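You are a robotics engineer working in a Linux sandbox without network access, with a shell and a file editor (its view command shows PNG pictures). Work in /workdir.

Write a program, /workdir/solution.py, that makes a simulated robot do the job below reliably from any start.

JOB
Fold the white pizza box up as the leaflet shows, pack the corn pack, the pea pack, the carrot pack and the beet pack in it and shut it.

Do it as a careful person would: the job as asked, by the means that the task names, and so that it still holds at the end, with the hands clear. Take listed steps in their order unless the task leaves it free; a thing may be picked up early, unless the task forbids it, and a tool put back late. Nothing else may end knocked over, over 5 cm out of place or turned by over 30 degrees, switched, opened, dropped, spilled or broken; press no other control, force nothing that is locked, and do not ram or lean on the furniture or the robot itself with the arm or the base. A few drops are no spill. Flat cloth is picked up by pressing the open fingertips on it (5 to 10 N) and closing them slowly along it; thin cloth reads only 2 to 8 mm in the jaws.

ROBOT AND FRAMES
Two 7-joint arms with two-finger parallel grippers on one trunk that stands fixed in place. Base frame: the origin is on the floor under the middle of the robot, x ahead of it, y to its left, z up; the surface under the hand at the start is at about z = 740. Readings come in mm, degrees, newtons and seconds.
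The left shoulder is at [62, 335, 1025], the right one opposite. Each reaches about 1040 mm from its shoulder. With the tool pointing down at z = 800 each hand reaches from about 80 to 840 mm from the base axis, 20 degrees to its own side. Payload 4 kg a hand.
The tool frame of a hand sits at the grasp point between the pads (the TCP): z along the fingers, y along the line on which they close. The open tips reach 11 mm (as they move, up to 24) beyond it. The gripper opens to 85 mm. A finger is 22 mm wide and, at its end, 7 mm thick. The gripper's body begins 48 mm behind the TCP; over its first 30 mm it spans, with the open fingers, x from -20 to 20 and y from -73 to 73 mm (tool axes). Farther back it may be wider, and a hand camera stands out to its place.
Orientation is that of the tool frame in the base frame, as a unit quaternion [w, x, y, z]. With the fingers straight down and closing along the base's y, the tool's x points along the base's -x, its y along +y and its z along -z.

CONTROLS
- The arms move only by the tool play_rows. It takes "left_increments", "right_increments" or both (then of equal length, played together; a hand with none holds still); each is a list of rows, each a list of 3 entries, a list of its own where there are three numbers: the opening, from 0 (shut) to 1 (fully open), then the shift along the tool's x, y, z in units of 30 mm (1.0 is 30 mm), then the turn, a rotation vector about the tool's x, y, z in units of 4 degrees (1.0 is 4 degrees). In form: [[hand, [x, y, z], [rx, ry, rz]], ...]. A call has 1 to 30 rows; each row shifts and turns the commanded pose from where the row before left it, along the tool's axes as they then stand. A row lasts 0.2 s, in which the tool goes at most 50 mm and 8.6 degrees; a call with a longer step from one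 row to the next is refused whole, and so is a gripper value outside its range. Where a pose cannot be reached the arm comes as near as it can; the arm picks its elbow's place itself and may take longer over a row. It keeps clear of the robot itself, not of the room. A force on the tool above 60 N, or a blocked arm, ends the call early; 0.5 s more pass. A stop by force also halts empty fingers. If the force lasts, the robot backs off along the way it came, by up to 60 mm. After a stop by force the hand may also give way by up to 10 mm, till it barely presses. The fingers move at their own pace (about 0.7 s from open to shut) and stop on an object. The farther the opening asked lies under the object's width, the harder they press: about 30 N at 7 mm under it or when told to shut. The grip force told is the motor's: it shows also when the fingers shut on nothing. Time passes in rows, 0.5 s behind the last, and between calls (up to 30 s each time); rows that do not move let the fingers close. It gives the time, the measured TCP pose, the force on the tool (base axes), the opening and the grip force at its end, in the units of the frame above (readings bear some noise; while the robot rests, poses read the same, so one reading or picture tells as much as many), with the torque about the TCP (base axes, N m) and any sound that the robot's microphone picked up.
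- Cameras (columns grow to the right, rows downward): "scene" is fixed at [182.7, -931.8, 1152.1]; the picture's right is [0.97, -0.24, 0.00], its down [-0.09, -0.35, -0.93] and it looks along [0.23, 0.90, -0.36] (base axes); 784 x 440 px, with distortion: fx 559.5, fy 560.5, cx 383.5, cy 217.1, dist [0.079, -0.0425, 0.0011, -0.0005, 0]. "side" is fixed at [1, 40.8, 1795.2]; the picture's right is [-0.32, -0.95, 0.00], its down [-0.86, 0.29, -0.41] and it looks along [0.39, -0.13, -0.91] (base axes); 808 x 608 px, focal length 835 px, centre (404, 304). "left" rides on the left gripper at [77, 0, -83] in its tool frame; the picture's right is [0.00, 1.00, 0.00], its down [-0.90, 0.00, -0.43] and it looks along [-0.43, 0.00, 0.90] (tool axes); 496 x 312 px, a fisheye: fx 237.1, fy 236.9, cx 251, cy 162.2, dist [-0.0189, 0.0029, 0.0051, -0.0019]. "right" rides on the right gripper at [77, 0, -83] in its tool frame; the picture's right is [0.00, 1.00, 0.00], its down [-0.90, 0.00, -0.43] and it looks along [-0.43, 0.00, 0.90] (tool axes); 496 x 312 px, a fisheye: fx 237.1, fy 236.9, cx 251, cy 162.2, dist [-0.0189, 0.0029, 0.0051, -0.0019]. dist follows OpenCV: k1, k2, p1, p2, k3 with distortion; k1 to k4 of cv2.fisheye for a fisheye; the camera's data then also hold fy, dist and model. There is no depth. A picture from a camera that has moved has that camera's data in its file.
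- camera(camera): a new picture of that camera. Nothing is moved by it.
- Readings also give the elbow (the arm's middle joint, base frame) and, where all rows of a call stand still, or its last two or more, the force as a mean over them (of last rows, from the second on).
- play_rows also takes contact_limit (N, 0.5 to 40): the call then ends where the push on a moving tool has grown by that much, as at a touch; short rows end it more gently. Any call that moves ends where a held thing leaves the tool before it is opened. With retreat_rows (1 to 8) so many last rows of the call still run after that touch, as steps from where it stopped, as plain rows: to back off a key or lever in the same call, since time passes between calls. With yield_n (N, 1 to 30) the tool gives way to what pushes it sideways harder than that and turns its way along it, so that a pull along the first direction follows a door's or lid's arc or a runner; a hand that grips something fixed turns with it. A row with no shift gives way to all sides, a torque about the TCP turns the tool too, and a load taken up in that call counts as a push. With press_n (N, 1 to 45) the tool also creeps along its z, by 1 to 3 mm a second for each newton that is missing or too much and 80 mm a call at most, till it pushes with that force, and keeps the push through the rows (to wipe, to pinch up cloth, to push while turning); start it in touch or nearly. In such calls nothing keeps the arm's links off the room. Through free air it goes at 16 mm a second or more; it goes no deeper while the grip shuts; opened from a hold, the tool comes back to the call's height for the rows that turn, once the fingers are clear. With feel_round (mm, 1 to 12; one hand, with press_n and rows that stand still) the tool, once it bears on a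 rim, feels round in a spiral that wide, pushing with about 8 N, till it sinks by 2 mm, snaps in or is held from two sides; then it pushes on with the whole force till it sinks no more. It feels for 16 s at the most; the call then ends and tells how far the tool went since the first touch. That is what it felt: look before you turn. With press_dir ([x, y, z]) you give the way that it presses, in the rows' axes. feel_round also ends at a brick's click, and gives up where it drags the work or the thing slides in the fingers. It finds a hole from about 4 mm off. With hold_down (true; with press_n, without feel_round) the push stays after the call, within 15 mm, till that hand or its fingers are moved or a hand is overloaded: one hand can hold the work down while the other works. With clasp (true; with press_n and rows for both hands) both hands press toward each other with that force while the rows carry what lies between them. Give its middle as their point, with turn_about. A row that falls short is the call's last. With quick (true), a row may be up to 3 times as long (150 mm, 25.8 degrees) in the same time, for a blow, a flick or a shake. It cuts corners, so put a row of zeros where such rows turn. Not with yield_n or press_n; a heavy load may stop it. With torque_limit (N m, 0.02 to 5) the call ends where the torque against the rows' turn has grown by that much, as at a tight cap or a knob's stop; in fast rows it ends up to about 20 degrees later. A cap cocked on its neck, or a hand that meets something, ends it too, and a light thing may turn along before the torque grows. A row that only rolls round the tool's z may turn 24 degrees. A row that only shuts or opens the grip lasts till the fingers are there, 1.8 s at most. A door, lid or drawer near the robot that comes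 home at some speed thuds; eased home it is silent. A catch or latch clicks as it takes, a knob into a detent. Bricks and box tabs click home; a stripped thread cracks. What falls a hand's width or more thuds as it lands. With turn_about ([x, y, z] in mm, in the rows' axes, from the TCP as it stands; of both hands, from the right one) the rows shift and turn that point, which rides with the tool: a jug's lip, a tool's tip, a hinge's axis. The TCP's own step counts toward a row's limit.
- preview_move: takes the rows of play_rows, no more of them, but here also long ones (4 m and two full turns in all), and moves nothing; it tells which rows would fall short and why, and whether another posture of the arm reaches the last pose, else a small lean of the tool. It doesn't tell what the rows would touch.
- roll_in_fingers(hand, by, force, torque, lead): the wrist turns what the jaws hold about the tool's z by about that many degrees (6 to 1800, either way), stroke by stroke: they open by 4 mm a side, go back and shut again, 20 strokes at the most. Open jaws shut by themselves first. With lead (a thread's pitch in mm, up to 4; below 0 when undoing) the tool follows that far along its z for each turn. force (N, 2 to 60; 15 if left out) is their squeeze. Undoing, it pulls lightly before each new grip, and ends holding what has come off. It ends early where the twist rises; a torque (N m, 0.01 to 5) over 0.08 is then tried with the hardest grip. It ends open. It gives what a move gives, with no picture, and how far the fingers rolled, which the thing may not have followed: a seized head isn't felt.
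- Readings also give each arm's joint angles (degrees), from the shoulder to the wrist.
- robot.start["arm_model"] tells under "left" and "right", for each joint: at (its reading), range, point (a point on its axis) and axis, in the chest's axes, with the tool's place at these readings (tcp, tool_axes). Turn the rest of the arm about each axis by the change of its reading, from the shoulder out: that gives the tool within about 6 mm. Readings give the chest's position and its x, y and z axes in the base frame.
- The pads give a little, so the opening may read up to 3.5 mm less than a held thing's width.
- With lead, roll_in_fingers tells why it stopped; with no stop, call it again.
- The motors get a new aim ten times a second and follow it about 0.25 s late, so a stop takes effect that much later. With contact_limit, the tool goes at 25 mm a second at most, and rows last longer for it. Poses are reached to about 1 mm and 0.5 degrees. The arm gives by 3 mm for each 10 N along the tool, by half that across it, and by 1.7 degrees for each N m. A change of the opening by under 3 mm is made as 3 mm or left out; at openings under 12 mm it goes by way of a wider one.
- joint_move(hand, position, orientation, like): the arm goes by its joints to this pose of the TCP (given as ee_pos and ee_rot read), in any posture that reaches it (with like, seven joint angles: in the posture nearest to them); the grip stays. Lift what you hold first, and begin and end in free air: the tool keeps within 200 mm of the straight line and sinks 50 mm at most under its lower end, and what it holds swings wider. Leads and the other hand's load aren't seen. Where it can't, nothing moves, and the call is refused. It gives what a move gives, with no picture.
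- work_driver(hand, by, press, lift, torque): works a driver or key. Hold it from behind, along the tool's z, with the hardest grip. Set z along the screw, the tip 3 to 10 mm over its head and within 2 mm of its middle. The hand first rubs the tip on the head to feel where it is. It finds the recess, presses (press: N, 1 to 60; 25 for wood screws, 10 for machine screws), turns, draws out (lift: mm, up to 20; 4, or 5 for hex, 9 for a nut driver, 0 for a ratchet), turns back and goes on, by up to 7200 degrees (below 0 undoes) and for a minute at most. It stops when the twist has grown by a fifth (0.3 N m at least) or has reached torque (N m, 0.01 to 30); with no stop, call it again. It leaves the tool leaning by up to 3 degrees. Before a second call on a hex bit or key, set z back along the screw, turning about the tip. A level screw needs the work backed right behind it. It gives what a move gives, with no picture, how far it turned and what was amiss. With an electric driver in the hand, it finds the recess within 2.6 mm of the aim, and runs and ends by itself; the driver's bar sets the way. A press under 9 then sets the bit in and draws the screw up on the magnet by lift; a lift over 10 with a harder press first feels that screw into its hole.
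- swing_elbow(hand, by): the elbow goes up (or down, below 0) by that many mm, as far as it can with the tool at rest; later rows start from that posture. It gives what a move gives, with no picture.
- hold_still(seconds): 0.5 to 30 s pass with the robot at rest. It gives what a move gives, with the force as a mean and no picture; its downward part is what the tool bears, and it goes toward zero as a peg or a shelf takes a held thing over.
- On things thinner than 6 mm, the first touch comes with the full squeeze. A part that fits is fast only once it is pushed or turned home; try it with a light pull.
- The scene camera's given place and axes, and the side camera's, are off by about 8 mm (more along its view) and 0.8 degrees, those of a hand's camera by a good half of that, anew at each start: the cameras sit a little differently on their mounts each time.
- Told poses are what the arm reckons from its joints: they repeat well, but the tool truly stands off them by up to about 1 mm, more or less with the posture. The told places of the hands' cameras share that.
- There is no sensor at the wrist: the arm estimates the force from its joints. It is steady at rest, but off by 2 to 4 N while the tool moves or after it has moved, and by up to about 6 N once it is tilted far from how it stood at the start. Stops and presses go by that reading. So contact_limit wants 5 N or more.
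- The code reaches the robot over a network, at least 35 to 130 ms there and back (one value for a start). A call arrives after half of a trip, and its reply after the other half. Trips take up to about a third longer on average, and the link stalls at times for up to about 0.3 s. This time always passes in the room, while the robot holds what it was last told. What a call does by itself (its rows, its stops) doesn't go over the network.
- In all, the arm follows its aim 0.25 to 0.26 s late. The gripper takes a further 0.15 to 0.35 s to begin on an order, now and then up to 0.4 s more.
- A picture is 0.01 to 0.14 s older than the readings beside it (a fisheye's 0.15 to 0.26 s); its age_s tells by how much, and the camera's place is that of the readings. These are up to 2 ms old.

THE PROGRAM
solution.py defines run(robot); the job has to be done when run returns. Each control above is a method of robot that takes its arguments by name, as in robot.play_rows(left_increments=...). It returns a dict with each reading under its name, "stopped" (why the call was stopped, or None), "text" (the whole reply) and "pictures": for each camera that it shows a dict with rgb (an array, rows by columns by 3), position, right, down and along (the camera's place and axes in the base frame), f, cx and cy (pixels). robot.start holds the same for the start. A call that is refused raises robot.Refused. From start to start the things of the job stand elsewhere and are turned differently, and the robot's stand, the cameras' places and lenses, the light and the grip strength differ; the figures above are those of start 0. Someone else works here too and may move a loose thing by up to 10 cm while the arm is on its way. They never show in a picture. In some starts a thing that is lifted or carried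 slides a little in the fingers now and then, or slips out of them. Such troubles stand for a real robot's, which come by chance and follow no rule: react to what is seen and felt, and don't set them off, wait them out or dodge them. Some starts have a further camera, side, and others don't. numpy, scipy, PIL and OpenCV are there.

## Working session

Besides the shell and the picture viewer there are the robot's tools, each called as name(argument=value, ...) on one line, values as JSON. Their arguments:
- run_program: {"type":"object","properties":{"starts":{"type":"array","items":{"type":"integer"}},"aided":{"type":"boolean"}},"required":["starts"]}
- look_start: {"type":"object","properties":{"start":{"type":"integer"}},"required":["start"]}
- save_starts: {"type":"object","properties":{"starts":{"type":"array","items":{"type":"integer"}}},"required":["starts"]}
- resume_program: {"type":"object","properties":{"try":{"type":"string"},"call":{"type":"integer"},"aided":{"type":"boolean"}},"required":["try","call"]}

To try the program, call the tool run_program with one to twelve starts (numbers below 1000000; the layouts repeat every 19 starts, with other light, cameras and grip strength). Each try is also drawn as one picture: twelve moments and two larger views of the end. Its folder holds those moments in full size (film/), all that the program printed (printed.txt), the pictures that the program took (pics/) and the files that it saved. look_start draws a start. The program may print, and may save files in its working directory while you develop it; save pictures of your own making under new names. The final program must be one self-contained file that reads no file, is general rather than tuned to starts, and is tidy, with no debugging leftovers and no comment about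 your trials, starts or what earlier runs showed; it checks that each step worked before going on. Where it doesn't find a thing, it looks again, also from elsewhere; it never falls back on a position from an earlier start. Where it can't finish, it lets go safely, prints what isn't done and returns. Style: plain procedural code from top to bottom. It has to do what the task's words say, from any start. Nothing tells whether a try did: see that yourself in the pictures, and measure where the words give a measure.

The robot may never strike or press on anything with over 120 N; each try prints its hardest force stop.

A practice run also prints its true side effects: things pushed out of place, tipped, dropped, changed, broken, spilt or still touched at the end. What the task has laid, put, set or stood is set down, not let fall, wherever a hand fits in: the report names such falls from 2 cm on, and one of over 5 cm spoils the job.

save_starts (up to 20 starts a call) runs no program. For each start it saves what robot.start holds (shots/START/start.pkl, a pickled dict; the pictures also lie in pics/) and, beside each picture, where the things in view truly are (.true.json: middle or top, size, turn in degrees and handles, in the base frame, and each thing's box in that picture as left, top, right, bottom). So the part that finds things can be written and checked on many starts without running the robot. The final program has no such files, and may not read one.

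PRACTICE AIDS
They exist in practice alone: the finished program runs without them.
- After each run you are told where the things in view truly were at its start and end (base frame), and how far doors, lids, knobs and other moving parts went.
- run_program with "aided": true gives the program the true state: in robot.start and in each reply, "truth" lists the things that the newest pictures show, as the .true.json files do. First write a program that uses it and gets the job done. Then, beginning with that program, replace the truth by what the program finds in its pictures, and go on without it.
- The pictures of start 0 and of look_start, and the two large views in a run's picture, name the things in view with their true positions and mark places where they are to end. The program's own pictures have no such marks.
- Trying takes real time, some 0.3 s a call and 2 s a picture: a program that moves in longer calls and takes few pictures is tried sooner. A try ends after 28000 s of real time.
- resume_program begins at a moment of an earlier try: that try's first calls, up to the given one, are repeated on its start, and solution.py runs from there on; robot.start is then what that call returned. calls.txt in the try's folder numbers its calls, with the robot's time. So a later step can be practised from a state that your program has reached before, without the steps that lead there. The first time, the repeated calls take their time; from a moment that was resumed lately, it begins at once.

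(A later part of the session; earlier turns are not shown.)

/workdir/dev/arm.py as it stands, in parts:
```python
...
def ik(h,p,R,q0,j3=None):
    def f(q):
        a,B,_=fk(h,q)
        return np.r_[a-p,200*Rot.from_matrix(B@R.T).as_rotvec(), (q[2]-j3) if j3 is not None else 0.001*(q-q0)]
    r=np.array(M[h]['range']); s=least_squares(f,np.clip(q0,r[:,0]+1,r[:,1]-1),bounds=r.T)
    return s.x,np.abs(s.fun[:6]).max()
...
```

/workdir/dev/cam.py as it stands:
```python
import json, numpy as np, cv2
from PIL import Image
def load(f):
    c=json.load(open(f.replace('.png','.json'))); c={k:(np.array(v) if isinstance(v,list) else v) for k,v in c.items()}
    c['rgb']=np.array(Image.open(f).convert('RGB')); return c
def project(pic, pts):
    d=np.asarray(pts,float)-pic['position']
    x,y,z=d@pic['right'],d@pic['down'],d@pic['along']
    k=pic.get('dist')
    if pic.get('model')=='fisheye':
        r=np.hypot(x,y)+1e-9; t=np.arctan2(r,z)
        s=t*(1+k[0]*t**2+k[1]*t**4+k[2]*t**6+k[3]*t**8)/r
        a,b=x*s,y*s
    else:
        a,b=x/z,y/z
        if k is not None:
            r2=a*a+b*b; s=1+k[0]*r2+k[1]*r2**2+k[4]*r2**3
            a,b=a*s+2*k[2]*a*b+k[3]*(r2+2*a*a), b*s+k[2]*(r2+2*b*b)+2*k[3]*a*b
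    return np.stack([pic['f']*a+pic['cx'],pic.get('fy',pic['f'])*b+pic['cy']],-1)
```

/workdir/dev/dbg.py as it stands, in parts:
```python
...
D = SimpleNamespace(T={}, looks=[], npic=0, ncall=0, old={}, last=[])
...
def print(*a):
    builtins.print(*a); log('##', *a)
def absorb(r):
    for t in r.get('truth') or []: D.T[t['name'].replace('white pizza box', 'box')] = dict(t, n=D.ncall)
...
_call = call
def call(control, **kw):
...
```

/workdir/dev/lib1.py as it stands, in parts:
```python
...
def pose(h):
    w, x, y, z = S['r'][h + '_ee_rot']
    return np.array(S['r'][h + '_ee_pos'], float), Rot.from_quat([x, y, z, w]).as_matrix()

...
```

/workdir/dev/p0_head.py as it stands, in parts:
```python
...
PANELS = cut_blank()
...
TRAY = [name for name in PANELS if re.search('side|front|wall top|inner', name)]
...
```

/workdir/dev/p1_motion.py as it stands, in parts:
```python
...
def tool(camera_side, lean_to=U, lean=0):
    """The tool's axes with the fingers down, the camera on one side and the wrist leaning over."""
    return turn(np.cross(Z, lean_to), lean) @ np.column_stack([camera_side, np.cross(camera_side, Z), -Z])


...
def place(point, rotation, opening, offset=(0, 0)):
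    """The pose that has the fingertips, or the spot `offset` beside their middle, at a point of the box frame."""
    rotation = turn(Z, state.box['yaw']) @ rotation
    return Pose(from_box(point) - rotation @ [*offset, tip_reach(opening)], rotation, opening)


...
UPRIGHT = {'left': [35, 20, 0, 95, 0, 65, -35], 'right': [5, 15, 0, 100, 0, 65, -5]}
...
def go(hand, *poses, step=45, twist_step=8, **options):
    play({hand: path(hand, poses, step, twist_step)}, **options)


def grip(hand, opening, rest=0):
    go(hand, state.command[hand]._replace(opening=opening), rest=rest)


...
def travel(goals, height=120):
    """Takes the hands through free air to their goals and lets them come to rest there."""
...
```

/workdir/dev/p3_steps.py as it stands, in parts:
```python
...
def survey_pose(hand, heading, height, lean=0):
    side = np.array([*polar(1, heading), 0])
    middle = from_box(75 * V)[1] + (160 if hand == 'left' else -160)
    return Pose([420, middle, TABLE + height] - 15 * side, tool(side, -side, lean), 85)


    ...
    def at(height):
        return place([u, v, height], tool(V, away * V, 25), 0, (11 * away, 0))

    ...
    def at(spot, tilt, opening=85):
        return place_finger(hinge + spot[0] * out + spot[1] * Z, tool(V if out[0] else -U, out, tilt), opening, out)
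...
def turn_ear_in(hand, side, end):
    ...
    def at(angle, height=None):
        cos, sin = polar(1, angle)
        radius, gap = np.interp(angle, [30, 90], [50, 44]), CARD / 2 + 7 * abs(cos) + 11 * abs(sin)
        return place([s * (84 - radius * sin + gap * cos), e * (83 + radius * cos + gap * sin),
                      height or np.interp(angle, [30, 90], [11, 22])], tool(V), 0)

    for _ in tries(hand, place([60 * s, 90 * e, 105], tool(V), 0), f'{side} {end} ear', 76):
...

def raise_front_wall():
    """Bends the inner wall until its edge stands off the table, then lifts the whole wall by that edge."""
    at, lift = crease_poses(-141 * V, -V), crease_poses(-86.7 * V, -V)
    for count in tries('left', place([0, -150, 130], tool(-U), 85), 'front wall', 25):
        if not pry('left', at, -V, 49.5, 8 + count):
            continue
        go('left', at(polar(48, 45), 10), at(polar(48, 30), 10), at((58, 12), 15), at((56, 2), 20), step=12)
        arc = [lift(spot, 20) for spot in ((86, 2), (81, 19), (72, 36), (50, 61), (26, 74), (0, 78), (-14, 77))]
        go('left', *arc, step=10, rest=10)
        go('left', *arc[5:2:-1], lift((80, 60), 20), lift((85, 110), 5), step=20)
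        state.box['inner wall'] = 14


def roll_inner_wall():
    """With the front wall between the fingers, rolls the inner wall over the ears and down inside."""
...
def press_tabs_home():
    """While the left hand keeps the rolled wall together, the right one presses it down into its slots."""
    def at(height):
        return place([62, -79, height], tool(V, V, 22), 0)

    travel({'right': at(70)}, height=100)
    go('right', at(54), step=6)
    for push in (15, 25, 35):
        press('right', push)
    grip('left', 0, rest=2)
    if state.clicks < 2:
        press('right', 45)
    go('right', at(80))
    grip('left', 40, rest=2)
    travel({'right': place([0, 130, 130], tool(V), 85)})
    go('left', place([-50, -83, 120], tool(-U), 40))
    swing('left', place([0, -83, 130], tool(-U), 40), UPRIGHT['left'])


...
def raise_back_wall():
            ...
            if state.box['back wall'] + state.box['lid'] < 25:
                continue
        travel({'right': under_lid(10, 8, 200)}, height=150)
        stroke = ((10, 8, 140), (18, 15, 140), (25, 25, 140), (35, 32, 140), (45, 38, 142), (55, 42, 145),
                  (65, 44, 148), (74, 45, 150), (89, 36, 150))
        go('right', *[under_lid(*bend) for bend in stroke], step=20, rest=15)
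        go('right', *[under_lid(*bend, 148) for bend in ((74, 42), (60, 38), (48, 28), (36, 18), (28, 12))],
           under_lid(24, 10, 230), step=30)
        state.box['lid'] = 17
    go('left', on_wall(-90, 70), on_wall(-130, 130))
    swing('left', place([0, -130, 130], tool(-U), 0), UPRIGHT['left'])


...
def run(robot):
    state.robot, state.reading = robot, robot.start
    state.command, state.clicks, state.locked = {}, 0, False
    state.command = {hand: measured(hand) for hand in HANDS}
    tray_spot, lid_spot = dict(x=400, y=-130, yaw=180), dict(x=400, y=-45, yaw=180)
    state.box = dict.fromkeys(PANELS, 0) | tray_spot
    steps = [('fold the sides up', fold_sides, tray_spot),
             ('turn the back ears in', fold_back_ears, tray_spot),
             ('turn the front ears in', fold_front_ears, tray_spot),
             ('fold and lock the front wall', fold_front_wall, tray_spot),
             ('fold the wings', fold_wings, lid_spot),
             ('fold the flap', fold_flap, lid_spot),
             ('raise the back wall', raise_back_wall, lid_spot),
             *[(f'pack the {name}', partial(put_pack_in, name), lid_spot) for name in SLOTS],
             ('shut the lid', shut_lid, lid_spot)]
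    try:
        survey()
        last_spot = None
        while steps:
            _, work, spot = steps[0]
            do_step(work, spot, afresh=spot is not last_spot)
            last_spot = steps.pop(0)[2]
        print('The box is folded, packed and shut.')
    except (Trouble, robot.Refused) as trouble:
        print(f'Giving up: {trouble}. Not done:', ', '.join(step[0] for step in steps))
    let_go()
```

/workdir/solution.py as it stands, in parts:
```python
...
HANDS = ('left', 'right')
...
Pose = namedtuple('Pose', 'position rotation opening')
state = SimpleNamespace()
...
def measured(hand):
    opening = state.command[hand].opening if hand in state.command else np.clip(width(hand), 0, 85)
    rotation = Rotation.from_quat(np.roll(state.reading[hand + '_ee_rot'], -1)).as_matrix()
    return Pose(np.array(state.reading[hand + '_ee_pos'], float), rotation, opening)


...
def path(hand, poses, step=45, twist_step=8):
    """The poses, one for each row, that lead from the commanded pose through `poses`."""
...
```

```bash
cd /workdir && cat dev/dbg.py dev/off.py dev/tv2.py dev/arm.py; ls runs | tail -20
```

```text
# ================= DEV ONLY
import builtins, pickle, sys, time
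np.set_printoptions(suppress=True, precision=1, linewidth=200)
D = SimpleNamespace(T={}, looks=[], npic=0, ncall=0, old={}, last=[])
SHORT = {'far side': 'left side', 'near side': 'right side', 'far front ear': 'left front ear', 'near front ear': 'right front ear', 'far back ear': 'left back ear', 'near back ear': 'right back ear', 'front wall': 'front wall', 'wall top': 'wall top', 'inner wall': 'inner wall', 'back wall': 'back wall', 'lid': 'lid', 'far wing': 'left lid wing', 'near wing': 'right lid wing', 'flap': 'lid flap'}
AB = {n: ''.join(w[0] for w in n.split()).upper() for n in SHORT} | {'front wall': 'FRW', 'flap': 'FLAP', 'lid': 'LID'}
def log(*a):
    with open('log.txt', 'a') as f: builtins.print(*a, file=f)
def print(*a):
    builtins.print(*a); log('##', *a)
def absorb(r):
    for t in r.get('truth') or []: D.T[t['name'].replace('white pizza box', 'box')] = dict(t, n=D.ncall)
def true_box():
    if 'box' not in D.T: return None
    b = D.T['box']
    return dict(base=0, x=b['centre'][0], y=b['centre'][1], yaw=b['yaw'] % 360, **{n: D.T.get('box ' + t, {}).get('now', 0) for n, t in SHORT.items()})
def tru():
    b = true_box()
    if not b: return ''
    now = {AB[n]: round(b[n]) for n in SHORT}; now['box'] = '%d,%d/%d' % (b['x'], b['y'], b['yaw'])
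    for n in SLOTS:
        if n in D.T: now[n[:4]] = '%d,%d,%d/%d/%d' % (*D.T[n]['centre'], D.T[n]['yaw'], D.T[n].get('tilt', 0))
    t = ' '.join('%s=%s' % (k, v) for k, v in now.items() if D.old.get(k, 0) != v); D.old = now
    return t
_call = call
def call(control, **kw):
    if not D.ncall: absorb(state.robot.start)
    D.ncall += 1
    r = _call(control, **kw); absorb(r)
    if control == 'camera':
        D.last.append(D.npic); D.npic += 1; return r
    f = sys._getframe(1)
    while f.f_code.co_name in ('play', 'go', 'grip', 'travel', 'swing', 'press'): f = f.f_back
    fm = lambda v: ','.join('%.0f' % x for x in v)
    s = ''
    for h in HANDS:
        if h + '_increments' in kw or kw.get('hand') == h:
            m = measured(h)
            s += ' %s tip %s F %s w%.1f' % (h[0].upper(), fm(to_box(m.position + m.rotation[:, 2] * tip_reach(width(h)))), fm(force(h)), width(h))
            if control == 'joint_move': s += ' q ' + fm(r[h + '_joint angles'])
    if r['left_elbow'][1] > 370: s += ' ELBOW %d' % r['left_elbow'][1]
    log('%d %.0fs %s:%d' % (D.ncall, r['clock'], f.f_code.co_name, f.f_lineno - f.f_code.co_firstlineno) + s, tru(), *re.findall('heard:.*', r['text']), ('STOP ' + r['stopped'][:90]) if r.get('stopped') else '')
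    return r
def keep(kind, **kw):
    D.looks.append(dict(kind=kind, call=D.ncall, pics=D.last[-3:], truth=true_box(), T={k: v for k, v in D.T.items() if 'pack' in k}, age={n: D.ncall - D.T.get('box ' + t, {}).get('n', 0) for n, t in SHORT.items()}, mounts=dict(state.mounts), locked=state.locked, spot=getattr(state, 'spot', None), **kw))
    pickle.dump(D.looks, open('looks.pkl', 'wb'))
_locate = globals().get('locate'); _find_pack = refine_pack
def locate(*names, pictures=None):
    pictures = pictures or look(*CAMERAS)
    before = dict(state.box); t0 = time.process_time()
    keep('box', names=names, before=before)
    t = true_box()
    if _locate:
        moved = _locate(*names, pictures=pictures)
    else:
        state.box = t; moved = distance(before, t)
    b = D.looks[-1]['after'] = dict(state.box)
    err = ' err %.1f,%.1f/%.1f ' % (b['x'] - t['x'], b['y'] - t['y'], b['yaw'] - t['yaw']) + ' '.join('%s%+.0f' % (AB[n], b[n] - t[n]) for n in SHORT if abs(b[n] - t[n]) > 4 and D.looks[-1]['age'][n] < 4) if t else ''
    log('  LOOK %d %.1f,%.1f/%.1f moved %.1f' % (len(D.looks) - 1, b['x'], b['y'], b['yaw'], moved), *['%s:%.0f' % (AB[n], b[n]) for n in names], err, '(%.1fs)' % (time.process_time() - t0), tru())
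    return moved
def refine_pack(picture, name, *a):
    keep('pack', name=name, before=dict(state.box), near=a)
    p = _find_pack(picture, name, *a); t = D.T.get(name)
    log('  PACK %d' % (len(D.looks) - 1), name, p and '%.1f,%.1f/%d s%.2f' % (*p.top[:2], p.yaw, p.score), p and t and 'err %.1f,%.1f/%.0f' % (*(p.top - t['centre'])[:2], wrap(p.yaw - t['yaw'], 180)), tru())
    return p
_choose = choose_spot
def choose_spot(*a):
    s = _choose(*a); log('  SPOT', s['x'], s['y'], 'mounts', *state.mounts.values()); return s
import sys,glob,time,pickle; sys.path.insert(0,'/workdir/dev')
import cam
from PIL import Image
exec(''.join(open('/workdir/dev/%s.py'%f).read() for f in ('p0_head','p1_motion','p2_vision','p2b_track')))
np.set_printoptions(suppress=True,precision=2,linewidth=200)
AB = {n: ''.join(w[0] for w in n.split()).upper() for n in PANELS} | {'front wall': 'FRW', 'flap': 'FLAP', 'lid': 'LID'}
def looks(run):
    L=pickle.load(open(f'/workdir/runs/{run}/looks.pkl','rb'))
    fs=sorted((f for f in glob.glob(f'/workdir/runs/{run}/pics/*.png') if '/000_' not in f),key=lambda f:int(f.split('/')[-1].split('_')[0]))
    for l in L: l['files']=[fs[i] for i in l['pics'] if i<len(fs)]
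    return L
def pics(l):
    out=[]
    for f in l['files']:
        n=f.split('_')[-1][:-4]; out.append(dict(remount(prepare(cam.load(f)),l['mounts'][n]),camera=n))
    return out
def draw(p,b=None,crop=True):
    im=p['rgb'].clip(0,255).astype(np.uint8).copy()
    if b:
        for q in project(p,np.vstack(outlines(b))):
            if abs(q).max()<2000: cv2.circle(im,tuple(np.round(q).astype(int)),0,(0,0,255),-1)
    if p['camera']=='scene': im=im[70:382,150:646]
    return im
def save(ims,cols=3):
    while len(ims)%cols: ims.append(0*ims[0])
    Image.fromarray(np.vstack([np.hstack(ims[i:i+cols]) for i in range(0,len(ims),cols)])).save('/workdir/a.png')
exec(open('/workdir/dev/off.py').read())
_fb=fit_box
def fit_box(*a,**k):
    global M; r=_fb(*a,**k); M=r[2]; return r
_sb=search_box
def search_box(*a):
    global SR; SR=True; return _sb(*a)
for run in sys.argv[1:]:
    E=[]; N=[]; t0=time.time()
    for i,l in enumerate(looks(run)):
        if l['kind']!='box': continue
        if 'back wall' in l['names'] and run<'036': break
        state.box=l['before']; state.locked=l['locked']; P=pics(l); t=l['truth']; SR=False
        try: locate(*l['names'],pictures=P)
        except Trouble: print(i,'LOST',np.sum(M<1.5),[fits(p,t) for p in P]); continue
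        b=state.box; e=[b[k]-t[k] for k in('x','y','yaw')]; E.append(e); N.append(np.sum(M<1.5))
        bad=['%s%s %.0f/%.0f'%('*'*(n in l['names']),AB[n],b[n],t[n]) for n in PANELS if abs(b[n]-t[n])>(3 if n in l['names'] else 8) and l['age'].get(n,9)<4]
        if bad or SR or max(map(abs,e))>1.5: print(i,'S'*SR,np.array(e),N[-1],*bad)
    print(run,'mean',np.mean(E,0),'sd',np.std(E,0),'min inliers',min(N),'%.1fs'%((time.time()-t0)/len(E)))
import pickle, numpy as np
from scipy.spatial.transform import Rotation as Rot
from scipy.optimize import least_squares
np.set_printoptions(suppress=True, precision=1, linewidth=200)
d=pickle.load(open('/workdir/shots/0/start.pkl','rb')); M=d['arm_model']; CH=np.array(d['chest position'])
def fk(h,q):
    m=M[h]; R=np.eye(3); t=np.zeros(3); pts=[]
    for a,p,q0,qi in zip(m['axis'],m['point'],m['at'],q):
        p=np.array(p); pts.append(R@p+t+CH)
        Q=Rot.from_rotvec(np.array(a)*np.radians(qi-q0)).as_matrix()
        t=t+R@(p-Q@p); R=R@Q
    return R@m['tcp']+t+CH, R@np.array(m['tool_axes']).T, np.array(pts)
def ik(h,p,R,q0,j3=None):
    def f(q):
        a,B,_=fk(h,q)
        return np.r_[a-p,200*Rot.from_matrix(B@R.T).as_rotvec(), (q[2]-j3) if j3 is not None else 0.001*(q-q0)]
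    r=np.array(M[h]['range']); s=least_squares(f,np.clip(q0,r[:,0]+1,r[:,1]-1),bounds=r.T)
    return s.x,np.abs(s.fun[:6]).max()
if __name__=='__main__':
    for s in range(19):
        d=pickle.load(open(f'/workdir/shots/{s}/start.pkl','rb'))
        print(s,*[(np.round(d[h+'_ee_pos']).astype(int).tolist(),np.round(d[h+'_joint angles']).astype(int).tolist()) for h in ('left','right')])
    def fr(a): a=np.radians(a); x=np.array([np.cos(a),np.sin(a),0]); z=np.array([0,0,-1.]); return np.column_stack([x,np.cross(z,x),z])
    for j3 in (-30,0,30):
        q,e=ik('left',[380,120,1000],fr(0),[30,30,0,90,0,60,0],j3); print('L',q,e,fk('left',q)[2][3])
        q,e=ik('right',[380,-300,1000],fr(0),[0,30,0,90,0,60,0],j3); print('R',q,e,fk('right',q)[2][3])
026_start0
027_start0
028_start0
029_start0
030_start0
031_start0
032_start0
033_start0
034_start1
034_start12
034_start14
034_start17
034_start2
034_start3
035_start11
035_start2
035_start3
036_start14
036_start5
036_start9
```

```bash
cd /workdir && ls runs/033_start0 runs/033_start0/pics runs/033_start0/film; cat mont.py; ./lg 9 | grep -nE "roll_inner|press_tabs|fold_front_wall|##" | head -40
```

```text
runs/033_start0:
calls.txt
film
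film.png
log.txt
pics
printed.txt
solution.py

runs/033_start0/film:
00_222s.png
01_246s.png
02_307s.png
03_334s.png
04_355s.png
05_376s.png
06_390s.png
07_420s.png
08_452s.png
09_466s.png
10_525s.png
11_545s.png

runs/033_start0/pics:
181_scene.json
181_scene.png
193_scene.json
193_scene.png
199_scene.json
199_scene.png
202_scene.json
202_scene.png
204_scene.json
204_scene.png
208_scene.json
208_scene.png
211_scene.json
211_scene.png
214_scene.json
214_scene.png
223_scene.json
223_scene.png
232_scene.json
232_scene.png
241_scene.json
241_scene.png
251_left.json
251_left.png
254_scene.json
254_scene.png
260_scene.json
260_scene.png
263_scene.json
263_scene.png
265_scene.json
265_scene.png
269_scene.json
269_scene.png
276_scene.json
276_scene.png
import sys
from PIL import Image
# usage: mont.py cols scale file[:l,t,r,b][@180] ...
cols=int(sys.argv[1]); sc=float(sys.argv[2]); ims=[]
for a in sys.argv[3:]:
    r=0
    if '@' in a: a,r=a.split('@')
    if ':' in a:
        a,c=a.split(':'); im=Image.open(a).convert('RGB').crop(tuple(map(int,c.split(','))))
    else: im=Image.open(a).convert('RGB')
    if r: im=im.rotate(int(r),expand=True)
    ims.append(im.resize((int(im.width*sc),int(im.height*sc)),Image.LANCZOS))
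w=max(i.width for i in ims); h=max(i.height for i in ims)
W=Image.new('RGB',(w*cols,h*((len(ims)+cols-1)//cols)))
for k,i in enumerate(ims): W.paste(i,(w*(k%cols),h*(k//cols)))
W.save('/workdir/a.png')
103:## Setback: the right hand does not get where it should
186:256 357s roll_inner_wall:5 L tip -49,-199,122 F 1,3,1 w85.3 q 6,35,1,119,-72,49,54  
187:257 358s roll_inner_wall:6 L tip -50,-192,50 F 1,3,1 w46.4  
188:258 361s roll_inner_wall:7 L tip -51,-83,63 F -1,-1,1 w47.3 FFE=97 NFE=96 FRW=91 WT=12 IW=28 
189:259 364s roll_inner_wall:8 L tip -51,-69,42 F -0,-2,10 w48.4 FFE=108 NFE=107 FRW=92 WT=56 IW=34 
190:260 366s roll_inner_wall:10 L tip -51,-70,45 F 3,-2,21 w40.9 FS=85 NS=85 FFE=106 NFE=106 WT=47 IW=52 
191:261 367s roll_inner_wall:10 L tip -51,-71,45 F 6,-5,22 w36.8 FFE=101 NFE=101 FRW=91 WT=26 IW=85 
192:262 368s roll_inner_wall:10 L tip -51,-79,34 F -2,2,9 w19.7 FS=86 NS=86 FFE=91 NFE=91 FRW=90 WT=53 IW=99 
193:263 370s roll_inner_wall:10 L tip -51,-82,30 F 3,-5,16 w13.3 FS=87 NS=87 FFE=90 NFE=90 WT=58 IW=112 box=398,-130/181 
194:264 371s press_tabs_home:5 R tip 3,20,76 F 0,-1,-3 w0.0 FS=88 NS=88 WT=57 IW=119 box=397,-133/181 STOP stopped in row 3 (left hand): the held thing left the tool; the commanded pose is now the 
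195:265 373s press_tabs_home:5 L tip -51,-84,24 F 1,3,4 w10.7 R tip 62,-79,70 F 1,-2,-2 w0.0 box=397,-130/181 
196:266 374s press_tabs_home:6 R tip 62,-78,54 F 1,-0,2 w0.0  
197:267 375s press_tabs_home:8 R tip 62,-78,54 F 2,-0,10 w0.0  
198:268 376s press_tabs_home:8 R tip 62,-78,54 F 3,1,14 w0.0 WT=62 IW=116 
199:269 377s press_tabs_home:8 R tip 62,-79,53 F 5,3,25 w0.0 WT=70 IW=109 BW=-1 
200:270 377s press_tabs_home:8 R tip 62,-79,53 F 7,4,34 w0.0  
201:271 379s press_tabs_home:9 L tip -52,-85,22 F -1,0,-0 w9.6 WT=73 IW=107 
202:272 380s press_tabs_home:11 R tip 62,-79,52 F 7,6,44 w0.0 WT=74 IW=106 box=397,-129/181 
203:273 380s press_tabs_home:12 R tip 62,-78,80 F 0,-2,-1 w0.0 FS=89 NS=89 WT=75 IW=105 BW=0 box=396,-131/181 
204:274 382s press_tabs_home:13 L tip -51,-84,24 F 1,1,-0 w40.3 FS=88 NS=88 WT=73 IW=106 box=396,-130/181 
205:275 385s press_tabs_home:14 R tip -1,131,131 F 2,-2,0 w85.3  
206:276 386s press_tabs_home:15 L tip -50,-84,121 F -0,2,1 w40.3  
207:277 388s press_tabs_home:16 L tip 0,-83,130 F -1,3,1 w40.3 q 47,35,-2,88,1,58,-51  
319:## Setback: the box does not look as it should
341:## Setback: the box does not look as it should
354:## Setback: the box does not look as it should
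367:## Setback: the box does not look as it should
368:## Giving up: it went wrong again and again. Not done: raise the back wall, pack the corn pack, pack the pea pack, pack the carrot pack, pack the beet pack, shut the lid
```

```bash
cd /workdir && for s in 2 3 11 5 14; do echo == $s; ./lg $s "press_tabs" | head -8; done
```

```text
== 2
261 371s press_tabs_home:5 R tip 62,-79,70 F -2,1,-2 w0.0 FS=88 NS=88 FRW=90 WT=57 IW=120 box=452,-151/177 
262 372s press_tabs_home:6 R tip 61,-79,56 F -1,1,3 w0.0  
263 373s press_tabs_home:8 R tip 61,-79,55 F 0,1,12 w0.0 WT=58 
264 374s press_tabs_home:8 R tip 61,-79,55 F 0,2,13 w0.0 WT=59 IW=119 
265 375s press_tabs_home:8 R tip 61,-79,55 F -0,3,16 w0.0 WT=61 
266 376s press_tabs_home:8 R tip 61,-79,53 F 1,2,20 w0.0 FS=89 NS=89 WT=79 IW=102 BW=-1 
267 376s press_tabs_home:8 R tip 61,-79,53 F 1,4,25 w0.0 WT=80 IW=100 BW=0 heard: click, click 
268 377s press_tabs_home:8 R tip 61,-79,52 F 5,4,35 w0.0 WT=85 IW=95 BW=-1 
== 3
236 319s press_tabs_home:5 R tip 62,-79,70 F -2,1,-1 w0.0 FS=88 NS=88 WT=55 IW=121 box=403,-135/182 
237 320s press_tabs_home:6 R tip 62,-79,55 F -2,-0,2 w0.0 WT=57 IW=120 box=403,-136/182 
238 321s press_tabs_home:8 R tip 62,-79,55 F -0,1,13 w0.0 WT=58 
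239 322s press_tabs_home:8 R tip 62,-79,55 F -1,1,12 w0.0 WT=59 
240 322s press_tabs_home:8 R tip 62,-79,55 F -0,1,15 w0.0 WT=60 IW=119 
241 323s press_tabs_home:8 R tip 62,-79,53 F 1,3,23 w0.0 WT=74 IW=106 
242 324s press_tabs_home:8 R tip 62,-79,52 F 2,4,33 w0.0 FS=89 NS=89 WT=82 IW=99 heard: click, click 
243 325s press_tabs_home:9 L tip -51,-84,21 F 2,-2,0 w9.6 WT=83 IW=98 
== 11
224 319s press_tabs_home:5 R tip 62,-79,69 F 1,1,1 w0.0 FS=88 NS=88 FBE=87 FRW=90 WT=59 IW=119 box=408,-167/178 
225 320s press_tabs_home:6 R tip 62,-79,55 F 1,1,2 w0.0  
226 321s press_tabs_home:8 R tip 62,-79,55 F 2,3,11 w0.0 WT=60 
227 322s press_tabs_home:8 R tip 62,-79,55 F 3,3,14 w0.0 WT=62 IW=118 
228 323s press_tabs_home:8 R tip 62,-79,53 F -0,2,2 w0.0 FS=89 NS=89 WT=81 IW=100 heard: click, click STOP stopped in row 2 (left hand): the held thing left the tool; the commanded pose is now the 
229 324s press_tabs_home:8 L tip -51,-84,21 F -1,-1,-1 w9.8 R tip 62,-79,53 F 4,5,28 w0.0 IW=99 
230 325s press_tabs_home:8 R tip 62,-79,53 F 3,5,26 w0.0  
231 326s press_tabs_home:8 R tip 62,-79,52 F 4,6,30 w0.0 WT=84 IW=97 box=407,-167/178 
== 5
226 316s press_tabs_home:5 R tip 62,-79,69 F -3,0,-2 w0.0 FS=88 NS=88 FRW=90 WT=54 IW=120 
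227 317s press_tabs_home:6 R tip 62,-79,55 F -0,2,6 w0.0  
228 317s press_tabs_home:8 R tip 62,-80,55 F 1,3,12 w0.0 WT=55 
229 318s press_tabs_home:8 R tip 62,-80,55 F 1,4,15 w0.0  
230 319s press_tabs_home:8 R tip 62,-80,55 F 2,4,21 w0.0 WT=57 IW=119 BW=-1 
231 320s press_tabs_home:8 R tip 62,-80,54 F 2,5,23 w0.0 WT=63 IW=114 
232 321s press_tabs_home:8 R tip 62,-79,53 F 2,4,28 w0.0 WT=74 IW=106 BW=0 
233 322s press_tabs_home:8 R tip 61,-80,53 F -0,4,3 w0.0 FS=89 NS=89 WT=86 IW=93 BW=-1 heard: click, click STOP stopped in row 1 (left hand): the held thing left the tool; the commanded pose is now th
== 14
226 317s press_tabs_home:5 R tip 23,-12,78 F -1,-1,-0 w0.0 FS=88 NS=88 WT=58 IW=119 box=438,-115/180 STOP stopped in row 4 (left hand): the held thing left the tool; the commanded pose is now the 
227 318s press_tabs_home:5 L tip -51,-84,24 F -1,1,3 w10.4 R tip 61,-79,70 F -1,0,2 w0.0 box=439,-111/180 
228 320s press_tabs_home:6 R tip 62,-79,54 F -0,-0,2 w0.0  
229 320s press_tabs_home:8 R tip 62,-79,54 F 1,1,10 w0.0  
230 321s press_tabs_home:8 R tip 62,-79,54 F 1,2,13 w0.0 WT=59 IW=118 BW=-1 
231 322s press_tabs_home:8 R tip 62,-80,54 F 1,2,13 w0.0 WT=61 IW=117 
232 323s press_tabs_home:8 R tip 62,-79,51 F 2,3,21 w0.0 FS=89 NS=89 WT=82 IW=98 heard: click, click 
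233 324s press_tabs_home:8 R tip 62,-79,51 F 1,5,25 w0.0  
```

```bash
cd /workdir && python3 - <<'E'
import re
s=open('dev/dbg.py').read()
s=s.replace("""    r = _call(control, **kw); absorb(r)
""","""    r = _call(control, **kw); absorb(r)
    with open('states.pkl', 'ab') as f: pickle.dump((D.ncall, {k: ({h: tuple(p) for h, p in v.items()} if k == 'command' else v) for k, v in vars(state).items() if k not in ('robot', 'reading')}), f)
""")
open('dev/dbg.py','w').write(s)
E
cat > rs <<'E'
#!/usr/bin/env python3
# ./rs RUN CALL 'code' : builds solution.py that resumes with the program's state of that call
import sys,pickle,os,subprocess,textwrap
run,n,code=sys.argv[1],int(sys.argv[2]),sys.argv[3]
p=f'/workdir/runs/{run}/'
if os.path.exists(p+'states.pkl'):
    f=open(p+'states.pkl','rb')
    while True:
        k,st=pickle.load(f)
        if k==n: break
else:
    l=[l for l in pickle.load(open(p+'looks.pkl','rb')) if l['call']<=n and 'after' in l][-1]
    st=dict(box=l['after'],mounts=l['mounts'],locked=l['locked'],spot=l['spot'],clicks=0,command={})
open('/workdir/dev/_rs.py','w').write(f'''
_run = run
def run(robot):
    vars(state).update(pickle.loads({pickle.dumps(st)!r}))
    D.ncall = {n}; absorb(robot.start)
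    state.robot, state.reading = robot, robot.start
    state.command = {{h: Pose(*p) for h, p in state.command.items()}}
    if 'left_ee_pos' not in state.reading: call('hold_still', seconds=0.5)
    state.command = state.command or {{h: measured(h) for h in HANDS}}
'''+textwrap.indent(code,'    ')+'\n')
subprocess.run(['/workdir/mk','_rs.py'])
E
chmod +x rs; sed -n 262,272p runs/036_start9/calls.txt | cut -c1-150; head -3 runs/036_start9/calls.txt | cut -c1-200
./rs 036_start9 266 "
state.command['left']=state.command['left']._replace(opening=10); state.command['right']=state.command['right']._replace(opening=0)
for push in (15,25,35,42,50):
    press('right',push)
    if state.clicks>=2: break
call('hold_still',seconds=3)
grip('left',12,rest=2)
grip('left',0,rest=2)
grip('left',10,rest=2)
"
```

```text
262 368.2 s play_rows
263 369.8 s play_rows
264 371.2 s play_rows
265 373.1 s play_rows
266 374.3 s play_rows
267 375.1 s play_rows
268 375.8 s play_rows
269 376.6 s play_rows
270 377.4 s play_rows
271 378.7 s play_rows
272 379.5 s play_rows
1 2.5 s play_rows
2 3.5 s play_rows
3 10.6 s joint_move
1132 solution.py
```

resume_program(try="036_start9", call=266, aided=true)

```text
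start 9: the program ran to its end; ended at 387 s after 10 calls; force stops 0; side effects: sampler front is still touched; sampler roll is still touched; picture: runs/037_start9/film.png
truly, at the start (base frame, mm): white pizza box middle [350.0, -94.0, 741.0], turned -165.0 degrees; corn pack middle [276.0, 314.0, 753.0], turned -86.0 degrees; white pizza box inside top [351.0, -96.0, 743.0], turned -165.0 degrees; pea pack middle [277.0, 236.0, 753.0], turned -91.0 degrees; carrot pack middle [372.0, 315.0, 753.0], turned -93.0 degrees; beet pack middle [373.0, 237.0, 753.0], turned -87.0 degrees; white pizza box front wall middle [321.0, 14.0, 741.0], turned to -0.0 degrees (shut 90.0, open 0.0); white pizza box left front ear middle [424.0, 42.0, 741.0], turned to -0.0 degrees (shut 90.0, open 0.0); white pizza box wall top middle [314.0, 41.0, 741.0], turned to -0.0 degrees (shut 90.0, open 0.0); white pizza box left side middle [453.0, -66.0, 741.0], turned to -0.0 degrees (shut 90.0, open 0.0); white pizza box inner wall middle [306.0, 68.0, 741.0], turned to 0.0 degrees (shut 90.0, open 0.0); white pizza box right front ear middle [218.0, -13.0, 741.0], turned to -0.0 degrees (shut 90.0, open 0.0); white pizza box right side middle [247.0, -122.0, 741.0], turned to -0.0 degrees (shut 90.0, open 0.0); white pizza box back wall middle [380.0, -202.0, 741.0], turned to -0.0 degrees (shut 90.0, open 0.0); white pizza box left back ear middle [482.0, -174.0, 741.0], turned to 0.0 degrees (shut 90.0, open 0.0); box folding leaflet middle [660.0, -98.0, 873.0], turned -79.0 degrees
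truly, at the end (base frame, mm): white pizza box middle [398.0, -129.0, 742.0], turned -179.0 degrees; corn pack middle [276.0, 314.0, 753.0], turned -86.0 degrees; white pizza box inside top [398.0, -130.0, 743.0], turned -179.0 degrees; pea pack middle [277.0, 236.0, 753.0], turned -91.0 degrees; carrot pack middle [372.0, 315.0, 753.0], turned -93.0 degrees; beet pack middle [373.0, 237.0, 753.0], turned -87.0 degrees; white pizza box left front ear middle [450.0, -44.0, 767.0], turned to 89.6 degrees (shut 90.0, open 0.0); white pizza box wall top middle [397.0, -45.0, 793.0], turned to 70.3 degrees (shut 90.0, open 0.0); white pizza box inner wall middle [397.0, -49.0, 769.0], turned to 108.1 degrees (shut 90.0, open 0.0); white pizza box right front ear middle [344.0, -46.0, 767.0], turned to 89.6 degrees (shut 90.0, open 0.0); white pizza box front wall middle [397.0, -42.0, 767.0], turned to 89.7 degrees (shut 90.0, open 0.0); white pizza box right side middle [316.0, -130.0, 767.0], turned to 88.3 degrees (shut 90.0, open 0.0); white pizza box left side middle [480.0, -127.0, 767.0], turned to 88.3 degrees (shut 90.0, open 0.0); white pizza box right back ear middle [345.0, -213.0, 768.0], turned to 88.8 degrees (shut 90.0, open 0.0); white pizza box left back ear middle [453.0, -212.0, 768.0], turned to 88.3 degrees (shut 90.0, open 0.0); white pizza box back wall middle [400.0, -240.0, 742.0], turned to -0.3 degrees (shut 90.0, open 0.0)
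truly, parts that move: white pizza box front wall turns from 90 (shut) to 0 (open) degrees: -0 at the start, -0 to 91.8 on the way, 89.7 at the end; white pizza box left front ear turns from 90 (shut) to 0 (open) degrees: -0 at the start, -14.9 to 156.9 on the way, 89.6 at the end; white pizza box wall top turns from 90 (shut) to 0 (open) degrees: -0 at the start, -0 to 70.4 on the way, 70.3 at the end; white pizza box left side turns from 90 (shut) to 0 (open) degrees: -0 at the start, -0 to 141.7 on the way, 88.3 at the end; white pizza box inner wall turns from 90 (shut) to 0 (open) degrees: 0 at the start, 0 to 119.4 on the way, 108.1 at the end; white pizza box right front ear turns from 90 (shut) to 0 (open) degrees: -0 at the start, -13.2 to 157.3 on the way, 89.6 at the end; white pizza box right side turns from 90 (shut) to 0 (open) degrees: -0 at the start, -0 to 140.9 on the way, 88.3 at the end; white pizza box back wall turns from 90 (shut) to 0 (open) degrees: -0 at the start, -1.2 to -0 on the way, -0.3 at the end
```

```bash
cd /workdir && ./lg 9; cat runs/037_start9/printed.txt
```

```text
267 375s run:10 R tip 63,-78,54 F 3,0,10 w0.0 FS=88 NS=88 FFE=90 NFE=90 FBE=88 NBE=89 FRW=90 WT=57 IW=119 box=397,-130/181 corn=276,314,753/-86/0 pea =277,236,753/-91/0 carr=372,315,753/-93/0 beet=373
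268 376s run:10 R tip 62,-78,54 F 4,1,14 w0.0 WT=62 IW=116 
269 377s run:10 R tip 62,-79,53 F 5,3,23 w0.0 WT=70 IW=109 BW=-1 
270 377s run:10 R tip 62,-79,53 F 7,5,34 w0.0  
271 378s run:10 R tip 62,-79,53 F 8,4,41 w0.0  
272 379s run:10 R tip 62,-80,53 F 10,6,50 w0.0 box=397,-129/181 
273 382s run:12 BW=0 box=398,-129/181 
274 384s run:13 L tip -50,-84,23 F 1,1,0 w11.9 IW=108 
275 386s run:14 L tip -50,-85,22 F 2,0,-1 w10.4 IW=109 
276 387s run:15 L tip -50,-85,22 F 1,-1,-0 w10.7 IW=108 
```

```bash
cd /workdir && ./rs 036_start9 266 "
state.command['left']=state.command['left']._replace(opening=10); state.command['right']=state.command['right']._replace(opening=0)
for push in (30,40,50):
    press('right',20)
    grip('left',0,rest=2)
    press('right',push)
    grip('left',16,rest=8)
    if state.clicks>=2: break
"
```

```text
1131 solution.py
```

resume_program(try="036_start9", call=266, aided=true)

```text
start 9: the program ran to its end; ended at 382 s after 6 calls; force stops 0; side effects: sampler roll is still touched; picture: runs/038_start9/film.png
truly, at the start (base frame, mm): white pizza box middle [350.0, -94.0, 741.0], turned -165.0 degrees; corn pack middle [276.0, 314.0, 753.0], turned -86.0 degrees; white pizza box inside top [351.0, -96.0, 743.0], turned -165.0 degrees; pea pack middle [277.0, 236.0, 753.0], turned -91.0 degrees; carrot pack middle [372.0, 315.0, 753.0], turned -93.0 degrees; beet pack middle [373.0, 237.0, 753.0], turned -87.0 degrees; white pizza box front wall middle [321.0, 14.0, 741.0], turned to -0.0 degrees (shut 90.0, open 0.0); white pizza box left front ear middle [424.0, 42.0, 741.0], turned to -0.0 degrees (shut 90.0, open 0.0); white pizza box wall top middle [314.0, 41.0, 741.0], turned to -0.0 degrees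 (shut 90.0, open 0.0); white pizza box left side middle [453.0, -66.0, 741.0], turned to -0.0 degrees (shut 90.0, open 0.0); white pizza box inner wall middle [306.0, 68.0, 741.0], turned to 0.0 degrees (shut 90.0, open 0.0); white pizza box right front ear middle [218.0, -13.0, 741.0], turned to -0.0 degrees (shut 90.0, open 0.0); white pizza box right side middle [247.0, -122.0, 741.0], turned to -0.0 degrees (shut 90.0, open 0.0); white pizza box back wall middle [380.0, -202.0, 741.0], turned to -0.0 degrees (shut 90.0, open 0.0); white pizza box left back ear middle [482.0, -174.0, 741.0], turned to 0.0 degrees (shut 90.0, open 0.0); box folding leaflet middle [660.0, -98.0, 873.0], turned -79.0 degrees
truly, at the end (base frame, mm): white pizza box middle [397.0, -129.0, 743.0], turned -179.0 degrees; corn pack middle [276.0, 314.0, 753.0], turned -86.0 degrees; white pizza box inside top [397.0, -131.0, 744.0], turned -179.0 degrees; pea pack middle [277.0, 236.0, 753.0], turned -91.0 degrees; carrot pack middle [372.0, 315.0, 753.0], turned -93.0 degrees; beet pack middle [373.0, 237.0, 753.0], turned -87.0 degrees; white pizza box left front ear middle [448.0, -45.0, 767.0], turned to 89.6 degrees (shut 90.0, open 0.0); white pizza box right front ear middle [343.0, -46.0, 767.0], turned to 89.6 degrees (shut 90.0, open 0.0); white pizza box wall top middle [396.0, -45.0, 792.0], turned to 87.7 degrees (shut 90.0, open 0.0); white pizza box inner wall middle [396.0, -49.0, 767.0], turned to 91.6 degrees (shut 90.0, open 0.0); white pizza box front wall middle [396.0, -42.0, 767.0], turned to 89.4 degrees (shut 90.0, open 0.0); white pizza box right side middle [315.0, -130.0, 768.0], turned to 89.0 degrees (shut 90.0, open 0.0); white pizza box left side middle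 [479.0, -127.0, 768.0], turned to 89.0 degrees (shut 90.0, open 0.0); white pizza box right back ear middle [345.0, -214.0, 769.0], turned to 88.8 degrees (shut 90.0, open 0.0); white pizza box left back ear middle [453.0, -212.0, 769.0], turned to 88.2 degrees (shut 90.0, open 0.0); white pizza box back wall middle [399.0, -241.0, 744.0], turned to -1.2 degrees (shut 90.0, open 0.0)
truly, parts that move: white pizza box front wall turns from 90 (shut) to 0 (open) degrees: -0 at the start, -0 to 90.4 on the way, 89.4 at the end; white pizza box left front ear turns from 90 (shut) to 0 (open) degrees: -0 at the start, -0 to 89.9 on the way, 89.6 at the end; white pizza box wall top turns from 90 (shut) to 0 (open) degrees: -0 at the start, -0 to 87.7 on the way, 87.7 at the end; white pizza box left side turns from 90 (shut) to 0 (open) degrees: -0 at the start, -0 to 89 on the way, 89 at the end; white pizza box inner wall turns from 90 (shut) to 0 (open) degrees: 0 at the start, 0 to 119.3 on the way, 91.6 at the end; white pizza box right front ear turns from 90 (shut) to 0 (open) degrees: -0 at the start, -0 to 89.9 on the way, 89.6 at the end; white pizza box right side turns from 90 (shut) to 0 (open) degrees: -0 at the start, -0 to 89 on the way, 89 at the end; white pizza box back wall turns from 90 (shut) to 0 (open) degrees: -0 at the start, -1.2 to -0 on the way, -1.2 at the end
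```

```bash
cd /workdir && ./lg 9
```

```text
267 375s run:10 R tip 63,-78,54 F 3,1,14 w0.0 FS=88 NS=88 FFE=90 NFE=90 FBE=88 NBE=89 FRW=90 WT=61 IW=117 box=397,-130/181 corn=276,314,753/-86/0 pea =277,236,753/-91/0 carr=372,315,753/-93/0 beet=373
268 376s run:10 R tip 62,-78,53 F 4,1,16 w0.0 WT=69 IW=109 BW=-1 
269 377s run:10 R tip 62,-78,53 F 4,2,21 w0.0  
270 378s run:11 L tip -51,-85,22 F -0,0,1 w9.3 WT=73 IW=107 BW=0 
271 379s run:12 R tip 62,-78,52 F 6,4,28 w0.0 WT=74 IW=106 
272 382s run:13 L tip -51,-84,23 F 1,2,-1 w16.5 FS=89 NS=89 FRW=89 WT=88 IW=92 BW=-1 box=397,-129/181 heard: click, click 
```

```bash
cd /workdir && python3 - <<'E'
s=open('dev/p3_steps.py').read()
s=s.replace("""    for push in (15, 25, 35):
        press('right', push)
    grip('left', 0, rest=2)
    if state.clicks < 2:
        press('right', 45)
    go('right', at(80))
""","""    for push in (35, 45, 50):
        # The pinch brings the tabs over their slots, but it also brakes the wall until it is let go.
        press('right', 20)
        grip('left', 0, rest=2)
        press('right', push)
        grip('left', 16, rest=8)
        if state.clicks >= 2:
            break
    go('right', at(80))
""")
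s=s.replace("""    raise_front_wall()
    roll_inner_wall()
    press_tabs_home()
    state.box.update(dict.fromkeys(TRAY, 89.5))
    locate('front wall')
    state.locked = state.box['front wall'] > 82
""","""    raise_front_wall()
    roll_inner_wall()
    press_tabs_home()
    state.box.update(dict.fromkeys(TRAY, 89.5))
    locate('front wall')
    state.locked = state.clicks > 0 and state.box['front wall'] > 82
""")
s=s.replace("""        return place([s * (84 - radius * sin + gap * cos), e * (83 + radius * cos + gap * sin),
                      height or np.interp(angle, [30, 90], [11, 22])], tool(V), 0)
""","""        lean = np.interp(angle, [-30, 15], [14, 0]) if (side, end) == ('near', 'back') else 0
        return place([s * (84 - radius * sin + gap * cos), e * (83 + radius * cos + gap * sin),
                      height or np.interp(angle, [30, 90], [11, 22])], tool(V, -U, lean), 0)
""")
s=s.replace("dict(x=400, y=-130, yaw=180), dict(x=400, y=-45, yaw=180)","dict(x=420, y=-130, yaw=180), dict(x=420, y=-45, yaw=180)")
s=s.replace("        state.box['lid'] = 17\n","        state.box.update({'back wall': 36, 'lid': 16})\n")
open('dev/p3_steps.py','w').write(s)
E
cat > dev/mock.py <<'E'
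import sys; sys.path.insert(0,'/workdir/dev')
import arm
exec(''.join(open('/workdir/dev/%s.py'%f).read() for f in ('p0_head','p1_motion','p2_vision','p2b_track','p3_steps')))
print(np.array(arm.M['right']['range']).T)
Q={}; W={}
def note(hand,pose):
    f=sys._getframe(1); names=[]
    while f: names.append((f.f_code.co_name,f.f_lineno-f.f_code.co_firstlineno)); f=f.f_back
    names=[n for n in names if n[0] not in('play','go','grip','travel','swing','press','<module>','<dictcomp>','<listcomp>')]
    q,e=arm.ik(hand,pose.position,pose.rotation,Q[hand]); Q[hand]=q
    r=np.array(arm.M[hand]['range']); m=np.minimum(q-r[:,0],r[:,1]-q)
    key=(hand,names[-1][0],names[0][0])
    if key not in W or (m.min()-e)<W[key][0]: W[key]=(m.min()-e,int(m.argmin())+1,e,names[0][1],q)
def play(paths,rest=0,**k):
    for h,steps in paths.items():
        for p in steps[::-1][::3][::-1]: note(h,p)
        state.command[h]=steps[-1]
def swing(h,pose,posture): Q[h]=np.array(posture,float); note(h,pose); state.command[h]=pose
def call(*a,**k): pass
def measured(h): return state.command[h]
def press(*a): pass
def force(h): return np.zeros(3)
def width(h): return 47
def locate(*a,**k): return 0
def tries(hand,view,name,least):
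    travel({hand:view},height=105); yield 0; travel({hand:view},height=105)
_pry=pry
def pry(*a): _pry(*a); return True
for x,y1,y2 in eval(sys.argv[1]):
    W.clear(); state.box=dict.fromkeys(PANELS,0)|dict(x=x,y=y1,yaw=180); state.spot=state.box; state.command={}; state.clicks=2
    for h in HANDS: swing(h,survey_pose(h,0,280,12),UPRIGHT[h])
    for f in (fold_sides,fold_back_ears,fold_front_ears,fold_front_wall): f()
    state.box['y']=y2
    for h in HANDS: swing(h,survey_pose(h,0,280,12),UPRIGHT[h])
    for f in (fold_wings,fold_flap,raise_back_wall,shut_lid): f()
    print('==',x,y1,y2)
    for k,v in W.items():
        if v[0]<4: print(*k,'margin %.0f j%d err %.0f line %d'%v[:4],v[4].round())
E
timeout 500 python3 dev/mock.py "[(365,-180,-90),(365,-130,-45),(420,-130,-45),(465,-180,-90)]"
```

```text
[[-175. -126. -175.    2. -175. -117. -175.]
 [ 175.  126.  175.  145.  175.  117.  175.]]Traceback (most recent call last):
  File "/workdir/dev/mock.py", line 31, in <module>
    for h in HANDS: swing(h,survey_pose(h,0,280,12),UPRIGHT[h])
                    ~~~~~^^^^^^^^^^^^^^^^^^^^^^^^^^^^^^^^^^^^^^
  File "/workdir/dev/mock.py", line 18, in swing
    def swing(h,pose,posture): Q[h]=np.array(posture,float); note(h,pose); state.command[h]=pose
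                                                             ~~~~^^^^^^^^
  File "/workdir/dev/mock.py", line 12, in note
    key=(hand,names[-1][0],names[0][0])
              ~~~~~^^^^
IndexError: list index out of range
```

```bash
cd /workdir && sed -i "s/'<listcomp>')\]$/'<listcomp>')] or [('top',0)]/" dev/mock.py && timeout 500 python3 dev/mock.py "[(365,-180,-90),(365,-130,-45),(420,-130,-45),(465,-180,-90)]"
```

```text
[[-175. -126. -175.    2. -175. -117. -175.]
 [ 175.  126.  175.  145.  175.  117.  175.]]
== 365 -180 -90
right fold_back_ears turn_ear_in margin -0 j4 err 0 line 13 [   1.   28.   -3.  145.   13.    7. -107.]
== 365 -130 -45
right fold_back_ears turn_ear_in margin 1 j4 err 0 line 13 [ 18.  28.   3. 144. -10.   8. -96.]
== 420 -130 -45
== 465 -180 -90
```

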